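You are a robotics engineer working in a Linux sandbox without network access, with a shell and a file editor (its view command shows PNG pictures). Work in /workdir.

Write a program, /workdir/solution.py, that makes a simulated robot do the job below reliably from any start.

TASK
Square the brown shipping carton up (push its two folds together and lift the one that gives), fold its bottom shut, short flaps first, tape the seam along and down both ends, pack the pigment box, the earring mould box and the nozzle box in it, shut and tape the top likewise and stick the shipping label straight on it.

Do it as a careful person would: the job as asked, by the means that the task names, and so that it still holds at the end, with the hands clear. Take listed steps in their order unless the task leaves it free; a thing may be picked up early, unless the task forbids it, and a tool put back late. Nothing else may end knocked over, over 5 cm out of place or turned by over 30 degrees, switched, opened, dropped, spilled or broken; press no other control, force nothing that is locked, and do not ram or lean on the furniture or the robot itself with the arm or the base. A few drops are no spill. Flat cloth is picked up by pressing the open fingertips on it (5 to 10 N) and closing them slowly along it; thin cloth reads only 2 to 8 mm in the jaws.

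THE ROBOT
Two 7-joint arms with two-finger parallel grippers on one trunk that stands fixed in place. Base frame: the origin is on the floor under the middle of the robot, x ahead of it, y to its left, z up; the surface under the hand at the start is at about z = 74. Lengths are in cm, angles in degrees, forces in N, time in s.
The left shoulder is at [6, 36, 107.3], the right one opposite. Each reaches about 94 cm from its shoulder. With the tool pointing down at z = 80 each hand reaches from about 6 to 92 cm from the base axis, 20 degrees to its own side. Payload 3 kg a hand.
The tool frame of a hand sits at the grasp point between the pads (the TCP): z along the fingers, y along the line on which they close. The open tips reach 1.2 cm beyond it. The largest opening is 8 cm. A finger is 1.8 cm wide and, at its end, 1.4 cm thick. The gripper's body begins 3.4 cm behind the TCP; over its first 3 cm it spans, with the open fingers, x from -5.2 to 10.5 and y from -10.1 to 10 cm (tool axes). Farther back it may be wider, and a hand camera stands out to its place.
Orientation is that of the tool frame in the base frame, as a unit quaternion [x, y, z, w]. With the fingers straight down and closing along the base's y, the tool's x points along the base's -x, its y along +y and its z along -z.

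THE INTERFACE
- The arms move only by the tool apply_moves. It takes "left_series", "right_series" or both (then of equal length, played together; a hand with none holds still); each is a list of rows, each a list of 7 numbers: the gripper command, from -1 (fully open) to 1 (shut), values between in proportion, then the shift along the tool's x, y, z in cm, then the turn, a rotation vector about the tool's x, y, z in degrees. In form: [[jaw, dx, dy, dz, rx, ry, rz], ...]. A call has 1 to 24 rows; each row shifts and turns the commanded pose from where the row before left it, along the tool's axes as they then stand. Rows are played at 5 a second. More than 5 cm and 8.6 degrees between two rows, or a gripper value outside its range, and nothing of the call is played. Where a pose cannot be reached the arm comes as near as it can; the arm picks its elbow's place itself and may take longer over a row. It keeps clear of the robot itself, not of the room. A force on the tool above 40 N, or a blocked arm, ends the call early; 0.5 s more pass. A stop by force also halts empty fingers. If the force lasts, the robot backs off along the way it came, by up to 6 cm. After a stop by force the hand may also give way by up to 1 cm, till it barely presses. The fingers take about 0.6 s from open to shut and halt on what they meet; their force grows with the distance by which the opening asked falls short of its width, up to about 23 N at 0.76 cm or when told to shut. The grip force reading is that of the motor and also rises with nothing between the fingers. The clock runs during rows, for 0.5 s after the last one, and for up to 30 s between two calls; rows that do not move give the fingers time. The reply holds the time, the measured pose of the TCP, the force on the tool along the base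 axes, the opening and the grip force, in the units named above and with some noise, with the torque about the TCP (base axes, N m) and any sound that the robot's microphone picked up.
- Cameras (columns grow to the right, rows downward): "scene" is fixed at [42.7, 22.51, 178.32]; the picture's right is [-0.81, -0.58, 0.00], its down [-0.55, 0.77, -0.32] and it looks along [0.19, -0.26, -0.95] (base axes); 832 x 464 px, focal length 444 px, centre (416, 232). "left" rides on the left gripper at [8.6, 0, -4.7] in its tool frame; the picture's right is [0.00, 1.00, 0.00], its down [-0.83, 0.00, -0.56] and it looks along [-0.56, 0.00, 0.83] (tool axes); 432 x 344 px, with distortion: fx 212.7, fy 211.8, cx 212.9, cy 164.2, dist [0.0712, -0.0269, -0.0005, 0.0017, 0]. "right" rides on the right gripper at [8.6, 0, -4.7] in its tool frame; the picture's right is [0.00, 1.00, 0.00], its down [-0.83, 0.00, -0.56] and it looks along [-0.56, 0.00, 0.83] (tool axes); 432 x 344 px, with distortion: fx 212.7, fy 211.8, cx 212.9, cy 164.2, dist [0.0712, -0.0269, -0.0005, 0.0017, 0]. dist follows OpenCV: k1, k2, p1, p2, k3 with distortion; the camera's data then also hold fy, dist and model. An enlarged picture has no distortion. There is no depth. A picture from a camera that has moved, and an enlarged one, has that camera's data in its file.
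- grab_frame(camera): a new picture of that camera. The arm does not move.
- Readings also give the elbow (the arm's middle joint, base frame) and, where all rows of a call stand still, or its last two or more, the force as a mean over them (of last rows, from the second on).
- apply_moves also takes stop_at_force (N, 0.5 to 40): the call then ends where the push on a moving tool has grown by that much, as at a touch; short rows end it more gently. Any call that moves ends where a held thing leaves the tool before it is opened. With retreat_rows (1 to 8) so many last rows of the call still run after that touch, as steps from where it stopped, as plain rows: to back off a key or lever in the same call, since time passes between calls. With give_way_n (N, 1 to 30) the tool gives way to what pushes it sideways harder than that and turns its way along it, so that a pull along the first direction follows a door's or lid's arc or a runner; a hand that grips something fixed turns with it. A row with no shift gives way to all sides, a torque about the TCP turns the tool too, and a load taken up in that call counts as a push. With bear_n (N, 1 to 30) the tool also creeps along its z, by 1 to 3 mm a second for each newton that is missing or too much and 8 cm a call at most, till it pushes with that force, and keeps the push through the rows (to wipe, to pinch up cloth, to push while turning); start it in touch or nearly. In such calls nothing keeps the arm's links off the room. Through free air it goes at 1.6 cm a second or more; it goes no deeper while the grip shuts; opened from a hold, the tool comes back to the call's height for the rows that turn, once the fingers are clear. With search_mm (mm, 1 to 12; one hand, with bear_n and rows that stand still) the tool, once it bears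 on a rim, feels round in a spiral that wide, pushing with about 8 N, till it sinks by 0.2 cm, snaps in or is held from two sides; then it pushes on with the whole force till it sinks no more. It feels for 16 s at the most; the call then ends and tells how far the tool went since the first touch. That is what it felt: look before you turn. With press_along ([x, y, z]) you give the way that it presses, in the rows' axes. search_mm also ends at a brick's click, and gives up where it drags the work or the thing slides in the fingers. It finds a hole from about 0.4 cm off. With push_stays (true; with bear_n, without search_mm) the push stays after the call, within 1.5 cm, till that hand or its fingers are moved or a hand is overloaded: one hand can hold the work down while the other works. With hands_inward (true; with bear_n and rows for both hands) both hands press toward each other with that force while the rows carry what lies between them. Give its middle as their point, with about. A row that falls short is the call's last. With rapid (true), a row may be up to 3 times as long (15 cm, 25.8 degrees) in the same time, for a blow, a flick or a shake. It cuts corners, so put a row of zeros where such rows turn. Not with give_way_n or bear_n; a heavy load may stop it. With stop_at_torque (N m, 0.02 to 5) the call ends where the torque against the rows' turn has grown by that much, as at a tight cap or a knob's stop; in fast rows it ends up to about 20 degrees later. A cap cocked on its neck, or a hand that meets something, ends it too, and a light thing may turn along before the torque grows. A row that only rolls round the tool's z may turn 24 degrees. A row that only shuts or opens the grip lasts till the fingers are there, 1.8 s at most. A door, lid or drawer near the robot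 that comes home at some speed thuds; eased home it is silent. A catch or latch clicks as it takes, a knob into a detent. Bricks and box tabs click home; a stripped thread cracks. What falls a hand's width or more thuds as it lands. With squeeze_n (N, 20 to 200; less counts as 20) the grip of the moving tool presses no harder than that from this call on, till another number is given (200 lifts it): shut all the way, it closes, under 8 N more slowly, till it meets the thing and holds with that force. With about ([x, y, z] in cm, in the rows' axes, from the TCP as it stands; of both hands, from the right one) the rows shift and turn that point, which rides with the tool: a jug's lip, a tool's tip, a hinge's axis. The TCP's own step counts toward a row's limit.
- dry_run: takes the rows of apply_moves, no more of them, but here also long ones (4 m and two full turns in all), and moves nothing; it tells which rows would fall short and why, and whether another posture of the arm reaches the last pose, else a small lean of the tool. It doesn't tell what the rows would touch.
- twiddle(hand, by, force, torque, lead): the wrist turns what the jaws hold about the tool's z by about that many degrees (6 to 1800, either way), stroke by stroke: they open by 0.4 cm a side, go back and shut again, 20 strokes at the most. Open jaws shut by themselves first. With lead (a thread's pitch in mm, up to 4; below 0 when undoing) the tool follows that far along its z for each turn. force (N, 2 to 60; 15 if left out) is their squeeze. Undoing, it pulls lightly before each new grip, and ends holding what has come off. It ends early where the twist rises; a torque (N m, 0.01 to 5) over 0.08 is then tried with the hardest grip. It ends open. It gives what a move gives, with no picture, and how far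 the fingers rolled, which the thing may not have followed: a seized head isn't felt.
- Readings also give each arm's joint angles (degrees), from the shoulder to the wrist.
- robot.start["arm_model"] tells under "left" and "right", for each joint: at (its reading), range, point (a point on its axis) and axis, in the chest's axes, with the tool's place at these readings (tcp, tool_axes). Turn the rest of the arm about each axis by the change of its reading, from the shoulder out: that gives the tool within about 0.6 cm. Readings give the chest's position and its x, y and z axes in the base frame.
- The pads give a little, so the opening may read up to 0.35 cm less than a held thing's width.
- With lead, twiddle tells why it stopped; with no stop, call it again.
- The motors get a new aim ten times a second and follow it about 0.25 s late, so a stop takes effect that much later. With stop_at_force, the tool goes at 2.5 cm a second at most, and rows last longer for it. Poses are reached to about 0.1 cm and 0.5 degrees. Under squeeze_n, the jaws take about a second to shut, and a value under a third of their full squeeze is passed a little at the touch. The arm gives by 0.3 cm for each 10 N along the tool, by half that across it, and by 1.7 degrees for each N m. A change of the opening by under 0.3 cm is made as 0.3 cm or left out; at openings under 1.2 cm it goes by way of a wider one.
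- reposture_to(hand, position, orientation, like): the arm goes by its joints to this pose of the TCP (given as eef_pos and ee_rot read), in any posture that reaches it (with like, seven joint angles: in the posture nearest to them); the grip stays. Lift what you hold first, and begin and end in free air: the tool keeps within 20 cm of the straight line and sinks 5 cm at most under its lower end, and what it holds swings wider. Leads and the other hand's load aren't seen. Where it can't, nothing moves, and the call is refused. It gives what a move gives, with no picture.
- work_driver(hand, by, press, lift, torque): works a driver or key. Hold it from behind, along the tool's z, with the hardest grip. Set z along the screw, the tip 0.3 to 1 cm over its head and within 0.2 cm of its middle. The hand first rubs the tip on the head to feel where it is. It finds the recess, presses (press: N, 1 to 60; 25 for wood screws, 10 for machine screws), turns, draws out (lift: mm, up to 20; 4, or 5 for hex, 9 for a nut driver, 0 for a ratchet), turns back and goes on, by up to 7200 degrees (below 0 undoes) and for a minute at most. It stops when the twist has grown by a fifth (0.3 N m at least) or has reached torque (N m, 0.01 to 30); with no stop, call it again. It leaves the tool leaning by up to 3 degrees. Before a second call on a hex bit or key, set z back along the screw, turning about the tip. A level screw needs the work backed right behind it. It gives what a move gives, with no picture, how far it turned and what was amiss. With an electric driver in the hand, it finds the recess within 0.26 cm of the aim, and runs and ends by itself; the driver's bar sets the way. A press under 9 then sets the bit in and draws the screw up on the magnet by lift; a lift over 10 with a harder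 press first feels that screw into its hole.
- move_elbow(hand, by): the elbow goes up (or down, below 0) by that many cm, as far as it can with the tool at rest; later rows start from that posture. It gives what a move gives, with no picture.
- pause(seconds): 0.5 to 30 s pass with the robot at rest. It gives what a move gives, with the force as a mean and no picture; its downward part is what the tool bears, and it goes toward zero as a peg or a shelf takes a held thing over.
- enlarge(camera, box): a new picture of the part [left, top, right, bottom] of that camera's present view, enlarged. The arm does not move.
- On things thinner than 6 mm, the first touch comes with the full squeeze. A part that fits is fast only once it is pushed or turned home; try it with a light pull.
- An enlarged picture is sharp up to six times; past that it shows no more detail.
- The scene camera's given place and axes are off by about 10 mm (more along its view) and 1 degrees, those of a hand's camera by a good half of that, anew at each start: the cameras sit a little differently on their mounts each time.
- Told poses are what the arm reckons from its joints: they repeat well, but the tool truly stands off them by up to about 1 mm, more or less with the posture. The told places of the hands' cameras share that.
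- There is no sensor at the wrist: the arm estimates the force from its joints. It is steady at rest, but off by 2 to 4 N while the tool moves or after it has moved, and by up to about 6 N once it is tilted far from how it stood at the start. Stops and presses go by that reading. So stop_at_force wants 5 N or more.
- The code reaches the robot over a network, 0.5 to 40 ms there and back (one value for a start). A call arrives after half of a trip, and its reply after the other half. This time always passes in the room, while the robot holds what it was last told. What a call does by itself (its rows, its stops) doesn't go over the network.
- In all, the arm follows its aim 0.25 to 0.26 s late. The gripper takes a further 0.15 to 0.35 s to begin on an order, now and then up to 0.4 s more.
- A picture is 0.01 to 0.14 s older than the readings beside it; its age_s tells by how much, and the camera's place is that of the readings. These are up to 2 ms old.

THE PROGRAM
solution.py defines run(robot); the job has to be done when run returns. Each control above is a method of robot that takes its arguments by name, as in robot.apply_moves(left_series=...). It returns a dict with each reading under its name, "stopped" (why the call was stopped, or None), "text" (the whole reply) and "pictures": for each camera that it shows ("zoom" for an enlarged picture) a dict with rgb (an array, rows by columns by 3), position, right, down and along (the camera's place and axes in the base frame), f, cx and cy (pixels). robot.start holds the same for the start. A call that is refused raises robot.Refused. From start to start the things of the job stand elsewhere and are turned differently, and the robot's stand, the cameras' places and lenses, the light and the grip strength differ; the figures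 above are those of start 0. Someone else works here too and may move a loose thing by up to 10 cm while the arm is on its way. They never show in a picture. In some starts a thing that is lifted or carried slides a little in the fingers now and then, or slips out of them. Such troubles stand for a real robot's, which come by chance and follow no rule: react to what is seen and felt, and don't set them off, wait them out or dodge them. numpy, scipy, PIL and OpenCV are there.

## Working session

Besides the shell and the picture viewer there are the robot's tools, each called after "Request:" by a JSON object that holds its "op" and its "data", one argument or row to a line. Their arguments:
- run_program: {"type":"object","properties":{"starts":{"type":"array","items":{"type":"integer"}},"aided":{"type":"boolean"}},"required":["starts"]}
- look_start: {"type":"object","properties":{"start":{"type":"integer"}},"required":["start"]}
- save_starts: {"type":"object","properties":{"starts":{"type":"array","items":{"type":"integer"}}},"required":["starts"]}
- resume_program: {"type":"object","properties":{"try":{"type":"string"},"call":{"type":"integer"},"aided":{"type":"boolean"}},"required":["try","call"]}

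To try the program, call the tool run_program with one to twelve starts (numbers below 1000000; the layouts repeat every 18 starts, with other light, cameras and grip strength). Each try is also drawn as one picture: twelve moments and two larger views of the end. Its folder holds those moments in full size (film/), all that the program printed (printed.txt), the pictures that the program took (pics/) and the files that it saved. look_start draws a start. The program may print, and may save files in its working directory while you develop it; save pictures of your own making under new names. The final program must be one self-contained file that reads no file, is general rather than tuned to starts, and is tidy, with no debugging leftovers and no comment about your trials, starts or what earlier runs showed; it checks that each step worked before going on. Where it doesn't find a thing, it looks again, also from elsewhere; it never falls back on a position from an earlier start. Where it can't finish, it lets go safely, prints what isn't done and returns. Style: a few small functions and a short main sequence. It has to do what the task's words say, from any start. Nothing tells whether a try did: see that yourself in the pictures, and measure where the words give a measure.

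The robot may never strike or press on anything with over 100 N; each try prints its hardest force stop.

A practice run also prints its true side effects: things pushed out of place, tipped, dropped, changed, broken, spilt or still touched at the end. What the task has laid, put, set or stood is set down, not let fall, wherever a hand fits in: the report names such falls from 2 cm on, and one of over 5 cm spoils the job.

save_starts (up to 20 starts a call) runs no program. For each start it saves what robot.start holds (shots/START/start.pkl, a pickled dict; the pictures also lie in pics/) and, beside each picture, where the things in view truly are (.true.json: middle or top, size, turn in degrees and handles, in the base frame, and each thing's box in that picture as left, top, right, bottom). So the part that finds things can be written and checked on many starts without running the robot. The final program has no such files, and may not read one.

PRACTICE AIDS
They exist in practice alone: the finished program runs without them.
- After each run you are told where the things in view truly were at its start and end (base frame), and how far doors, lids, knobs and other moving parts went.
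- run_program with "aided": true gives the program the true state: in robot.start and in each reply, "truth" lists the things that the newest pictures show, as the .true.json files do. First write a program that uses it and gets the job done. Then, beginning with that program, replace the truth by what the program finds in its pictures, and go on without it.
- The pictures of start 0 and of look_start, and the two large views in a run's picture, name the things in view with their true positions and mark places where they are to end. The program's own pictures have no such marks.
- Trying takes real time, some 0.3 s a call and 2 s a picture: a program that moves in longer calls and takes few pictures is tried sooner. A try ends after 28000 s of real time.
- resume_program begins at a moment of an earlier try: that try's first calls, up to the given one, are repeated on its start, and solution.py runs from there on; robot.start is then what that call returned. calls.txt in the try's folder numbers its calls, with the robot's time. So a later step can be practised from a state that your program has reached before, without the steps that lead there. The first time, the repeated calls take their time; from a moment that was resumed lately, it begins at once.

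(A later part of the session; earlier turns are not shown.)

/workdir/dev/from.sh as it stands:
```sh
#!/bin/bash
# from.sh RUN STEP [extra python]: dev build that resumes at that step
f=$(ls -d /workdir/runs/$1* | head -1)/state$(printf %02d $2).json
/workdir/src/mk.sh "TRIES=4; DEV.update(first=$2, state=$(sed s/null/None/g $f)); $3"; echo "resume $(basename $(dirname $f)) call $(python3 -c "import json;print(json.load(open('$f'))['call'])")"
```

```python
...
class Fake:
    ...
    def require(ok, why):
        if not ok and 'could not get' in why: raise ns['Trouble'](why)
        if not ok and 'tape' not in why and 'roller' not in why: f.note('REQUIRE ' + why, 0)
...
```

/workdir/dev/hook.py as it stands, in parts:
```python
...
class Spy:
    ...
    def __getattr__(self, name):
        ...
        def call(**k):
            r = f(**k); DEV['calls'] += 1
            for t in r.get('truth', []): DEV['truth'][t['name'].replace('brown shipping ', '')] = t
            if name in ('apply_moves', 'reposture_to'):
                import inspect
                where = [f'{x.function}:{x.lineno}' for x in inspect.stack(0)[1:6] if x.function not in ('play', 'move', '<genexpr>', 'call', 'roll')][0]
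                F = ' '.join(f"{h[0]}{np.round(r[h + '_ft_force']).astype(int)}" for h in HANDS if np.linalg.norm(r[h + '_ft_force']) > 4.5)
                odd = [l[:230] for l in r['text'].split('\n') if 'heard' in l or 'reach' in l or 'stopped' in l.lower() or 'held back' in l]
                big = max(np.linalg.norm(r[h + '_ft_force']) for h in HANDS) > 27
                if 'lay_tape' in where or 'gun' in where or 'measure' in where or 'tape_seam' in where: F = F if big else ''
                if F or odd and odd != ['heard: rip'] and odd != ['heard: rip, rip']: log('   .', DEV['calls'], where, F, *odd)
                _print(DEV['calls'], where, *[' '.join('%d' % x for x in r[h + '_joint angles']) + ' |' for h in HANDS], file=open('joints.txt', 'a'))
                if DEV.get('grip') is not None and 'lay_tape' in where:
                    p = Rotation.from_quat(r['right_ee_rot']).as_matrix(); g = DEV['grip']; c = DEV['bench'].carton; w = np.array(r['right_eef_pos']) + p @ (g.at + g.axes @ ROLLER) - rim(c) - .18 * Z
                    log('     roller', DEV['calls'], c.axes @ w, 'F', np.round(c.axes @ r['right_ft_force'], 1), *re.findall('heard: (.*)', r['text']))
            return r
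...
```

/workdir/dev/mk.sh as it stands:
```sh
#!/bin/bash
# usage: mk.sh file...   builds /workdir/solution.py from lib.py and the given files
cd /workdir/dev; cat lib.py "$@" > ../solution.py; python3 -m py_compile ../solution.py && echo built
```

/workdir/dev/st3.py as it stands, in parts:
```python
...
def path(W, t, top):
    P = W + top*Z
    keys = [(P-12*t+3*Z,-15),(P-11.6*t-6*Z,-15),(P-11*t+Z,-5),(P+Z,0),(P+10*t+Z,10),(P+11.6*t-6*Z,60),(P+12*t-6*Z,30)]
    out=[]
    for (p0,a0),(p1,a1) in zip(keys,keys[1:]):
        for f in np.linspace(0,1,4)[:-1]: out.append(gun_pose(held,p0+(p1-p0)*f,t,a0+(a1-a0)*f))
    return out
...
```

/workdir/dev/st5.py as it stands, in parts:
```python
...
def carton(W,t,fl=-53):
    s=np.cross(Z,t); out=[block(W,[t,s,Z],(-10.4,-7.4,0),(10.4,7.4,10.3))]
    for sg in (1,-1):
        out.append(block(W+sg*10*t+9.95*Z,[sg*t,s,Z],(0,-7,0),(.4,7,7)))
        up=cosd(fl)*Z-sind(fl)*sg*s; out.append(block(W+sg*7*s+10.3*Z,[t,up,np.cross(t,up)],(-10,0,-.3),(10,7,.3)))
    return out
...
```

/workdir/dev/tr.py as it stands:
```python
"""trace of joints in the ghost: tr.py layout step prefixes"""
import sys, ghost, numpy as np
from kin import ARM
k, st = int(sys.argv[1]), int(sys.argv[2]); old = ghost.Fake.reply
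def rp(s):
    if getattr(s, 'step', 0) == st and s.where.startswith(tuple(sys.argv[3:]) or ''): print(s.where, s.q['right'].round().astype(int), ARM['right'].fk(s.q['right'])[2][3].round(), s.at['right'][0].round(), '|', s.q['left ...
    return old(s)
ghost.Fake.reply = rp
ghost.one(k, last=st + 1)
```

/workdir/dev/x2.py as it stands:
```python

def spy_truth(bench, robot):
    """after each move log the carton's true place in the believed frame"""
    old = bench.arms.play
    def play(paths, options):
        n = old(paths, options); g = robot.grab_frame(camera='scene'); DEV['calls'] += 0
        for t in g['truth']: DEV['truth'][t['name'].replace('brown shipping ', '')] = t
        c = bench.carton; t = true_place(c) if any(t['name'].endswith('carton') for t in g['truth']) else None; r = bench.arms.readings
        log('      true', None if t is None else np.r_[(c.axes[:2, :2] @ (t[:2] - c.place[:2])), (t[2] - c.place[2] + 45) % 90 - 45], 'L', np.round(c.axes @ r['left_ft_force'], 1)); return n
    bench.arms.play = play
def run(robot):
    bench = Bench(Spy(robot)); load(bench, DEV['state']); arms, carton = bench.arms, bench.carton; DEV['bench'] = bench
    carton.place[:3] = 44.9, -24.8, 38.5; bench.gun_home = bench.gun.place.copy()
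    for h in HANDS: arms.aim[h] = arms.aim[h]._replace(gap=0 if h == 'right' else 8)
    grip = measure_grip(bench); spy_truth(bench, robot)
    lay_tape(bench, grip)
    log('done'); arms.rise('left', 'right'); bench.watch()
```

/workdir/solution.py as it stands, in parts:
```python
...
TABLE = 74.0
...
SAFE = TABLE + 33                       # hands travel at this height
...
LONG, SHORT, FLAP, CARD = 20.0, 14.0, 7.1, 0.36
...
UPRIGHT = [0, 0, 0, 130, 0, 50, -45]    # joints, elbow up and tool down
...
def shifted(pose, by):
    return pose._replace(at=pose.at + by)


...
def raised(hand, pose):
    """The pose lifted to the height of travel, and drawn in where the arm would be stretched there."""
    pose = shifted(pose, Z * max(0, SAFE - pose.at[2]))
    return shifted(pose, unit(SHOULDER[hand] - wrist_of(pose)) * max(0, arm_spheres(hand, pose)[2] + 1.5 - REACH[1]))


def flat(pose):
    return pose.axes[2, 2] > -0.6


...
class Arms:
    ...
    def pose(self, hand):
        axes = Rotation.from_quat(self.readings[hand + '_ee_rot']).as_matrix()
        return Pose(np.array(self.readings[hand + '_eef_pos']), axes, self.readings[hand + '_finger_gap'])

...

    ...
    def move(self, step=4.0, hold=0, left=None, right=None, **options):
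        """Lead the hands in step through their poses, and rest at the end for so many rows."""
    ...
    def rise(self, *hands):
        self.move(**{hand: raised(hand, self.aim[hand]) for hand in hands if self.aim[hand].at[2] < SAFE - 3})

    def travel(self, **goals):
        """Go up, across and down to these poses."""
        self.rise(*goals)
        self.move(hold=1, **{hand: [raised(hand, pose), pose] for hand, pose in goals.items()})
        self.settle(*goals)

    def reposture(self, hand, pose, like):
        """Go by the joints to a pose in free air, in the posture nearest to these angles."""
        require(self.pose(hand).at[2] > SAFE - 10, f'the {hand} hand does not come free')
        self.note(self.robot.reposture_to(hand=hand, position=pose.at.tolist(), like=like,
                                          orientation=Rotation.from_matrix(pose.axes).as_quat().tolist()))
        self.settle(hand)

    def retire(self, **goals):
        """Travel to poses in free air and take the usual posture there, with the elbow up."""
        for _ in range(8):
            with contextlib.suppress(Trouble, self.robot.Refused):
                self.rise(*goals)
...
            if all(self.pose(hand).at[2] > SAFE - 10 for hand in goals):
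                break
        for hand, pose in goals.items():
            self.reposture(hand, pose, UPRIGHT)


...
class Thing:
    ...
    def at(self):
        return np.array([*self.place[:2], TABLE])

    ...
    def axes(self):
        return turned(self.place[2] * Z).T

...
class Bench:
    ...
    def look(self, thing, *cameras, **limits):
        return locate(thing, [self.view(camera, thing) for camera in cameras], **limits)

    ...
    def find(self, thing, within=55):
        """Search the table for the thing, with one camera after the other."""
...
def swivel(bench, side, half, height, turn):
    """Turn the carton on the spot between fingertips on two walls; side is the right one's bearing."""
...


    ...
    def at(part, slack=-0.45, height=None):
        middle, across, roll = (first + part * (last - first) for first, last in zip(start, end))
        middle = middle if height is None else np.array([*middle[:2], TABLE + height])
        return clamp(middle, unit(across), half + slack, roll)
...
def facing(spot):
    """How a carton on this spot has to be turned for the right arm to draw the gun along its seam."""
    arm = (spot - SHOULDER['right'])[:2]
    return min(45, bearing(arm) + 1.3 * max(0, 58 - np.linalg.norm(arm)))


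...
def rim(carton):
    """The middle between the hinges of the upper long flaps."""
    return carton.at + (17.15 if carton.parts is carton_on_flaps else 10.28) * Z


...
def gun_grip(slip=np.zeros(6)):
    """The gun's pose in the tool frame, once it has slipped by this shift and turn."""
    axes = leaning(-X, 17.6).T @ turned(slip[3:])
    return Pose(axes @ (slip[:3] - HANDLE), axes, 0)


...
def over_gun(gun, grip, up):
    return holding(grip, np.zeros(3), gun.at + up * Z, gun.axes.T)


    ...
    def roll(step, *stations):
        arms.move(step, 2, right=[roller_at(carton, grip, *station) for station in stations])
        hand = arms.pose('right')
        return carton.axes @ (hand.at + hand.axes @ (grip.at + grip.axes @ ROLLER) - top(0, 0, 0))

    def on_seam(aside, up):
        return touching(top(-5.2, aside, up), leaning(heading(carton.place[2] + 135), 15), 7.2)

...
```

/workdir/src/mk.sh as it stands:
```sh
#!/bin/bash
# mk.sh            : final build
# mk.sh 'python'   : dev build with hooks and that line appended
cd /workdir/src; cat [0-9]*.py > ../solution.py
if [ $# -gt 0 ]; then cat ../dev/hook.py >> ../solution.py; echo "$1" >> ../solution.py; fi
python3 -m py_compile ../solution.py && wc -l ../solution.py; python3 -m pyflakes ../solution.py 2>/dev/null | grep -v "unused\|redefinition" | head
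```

```bash
cd /workdir; cut -c1-130 $(ls -d runs/*/ | tail -1)log.txt | grep -v "^   \." | paste - - | sed 's/  */ /g' | head -40
```

```text
 L1 grip q0.70 roller [-17.8 -3.28 5.65] true [-17.79 -3.27 5.81]	 roller 503 [14.13 0.17 7.66] F [-1.6 3.1 -3.2]
 true [0.79 0.16 0.5 ] L [-1. -0.9 1. ]	 L2 carton q0.91 [ 45 -24 38 91 50 79 49 81] err [-0.1 -0.02 -1.01] BTF=50 FTF=49 LTF=87 RTF=87
 roller 506 [13.5 0.13 -3.84] F [-1.3 1.8 -3.5]	 true [ 0.09 -0.05 1.01] L [-1.3 -0.7 0.6]
 roller 507 [13.49 0.18 -3.81] F [-1.3 2.8 -3.6]	 true [ 0.09 -0.05 1.01] L [-0.9 0.5 0.3]
 roller 508 [13.51 0.12 -3.82] F [-2.3 3.1 -3.8]	 true [-0.1 -0.75 5.01] L [-0.8 -0.2 18.8]
 roller 509 [11.19 0.07 -3.69] F [ 1.9 1.8 -2.8] rip	 true [-0.1 -0.75 5.01] L [-1. -0.3 18.7]
 roller 510 [11.14 0. -2.43] F [ 2.7 2.6 -4.7]	 true [ 0.11 -0.75 5.01] L [-0.9 -0.3 18.7]
 roller 511 [11.12 -0.03 -0.93] F [ 1.9 2.9 -4.6] rip	 true [ 0.11 -0.75 5.01] L [-1. -0.2 18.8]
 roller 512 [6.21 0.03 1.22] F [-0.1 2.3 9.4] rip, rip	 true [ 0.11 -0.75 5.01] L [-0.7 -1.1 18.3]
 roller 513 [6.19 0.03 1.22] F [-0.3 2.2 9.8]	 true [ 0.11 -0.75 5.01] L [-0.7 -0.2 0.2]
 roller 514 [ 6.11 -0.01 1.22] F [-0.7 2.4 11.1]	 true [ 0.11 -0.75 5.01] L [-0.6 1.5 0.6]
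 roller 515 [ 6.08 -0.01 1.22] F [-0.5 1.9 9.6]	 true [ 0.11 -0.75 5.01] L [-1.3 1.9 15.2]
 roller 516 [-9.58 0.1 1.22] F [0.3 2.7 7.8] rip, rip	 true [ 0.11 -0.75 5.01] L [-1.5 2.2 15.3]
 roller 517 [-9.94 0.05 0.71] F [-0.5 2. -2.3] rip	 true [ 0.11 -0.75 5.01] L [-1.5 2.8 17. ]
 roller 518 [-12.47 0.07 -1.43] F [-1.8 3.4 -2.1]	 true [ 0.11 -0.75 5.01] L [-1.5 3.2 17.1]
 roller 519 [-11.25 0.07 -1.54] F [-5.6 3.6 -2.9]	 true [ 0.11 -0.75 5.01] L [-1.6 2.7 16.7]
 roller 520 [-11.01 -0.04 -3.03] F [-4.9 2. -1.2]	 true [ 0.11 -0.75 5.01] L [-1.4 2.9 16.6]
 roller 521 [-11.03 -0.02 -4.63] F [-6.1 0.5 -1.4]	 true [ 0.11 -0.75 5.01] L [-1.5 2.7 16.6]
 roller 522 [-10.98 0.02 -4.57] F [-4.9 2.2 -4.3]	 true [ 0.11 -0.75 5.01] L [-1.3 2.8 16.7]
 roller 523 [-10.93 0.02 -4.57] F [-3.7 2.1 -4.5]	 true [ 0.19 -0.81 5.01] L [-1.4 2.7 16.7]
 roller 524 [-10.97 0.06 -4.52] F [-5.3 1.1 -5.5] snap	 true [ 0.19 -0.81 5.01] L [-1.4 2.7 16.7]
 roller 525 [-15.95 0.09 0.17] F [-0.3 1. -3.8]	 true [ 0.19 -0.81 5.01] L [-1.8 2.8 17.5]
done	 true [ 0.19 -0.81 5.01] L [-1.8 -1.2 1.4]
 true [ 0.19 -0.81 5.01] L [-1.3 0.8 0.1]	 L3 carton q0.78 [ 46 -25 42 90 82 83 86 76] err [-0.12 -0.1 -0.74] 
```

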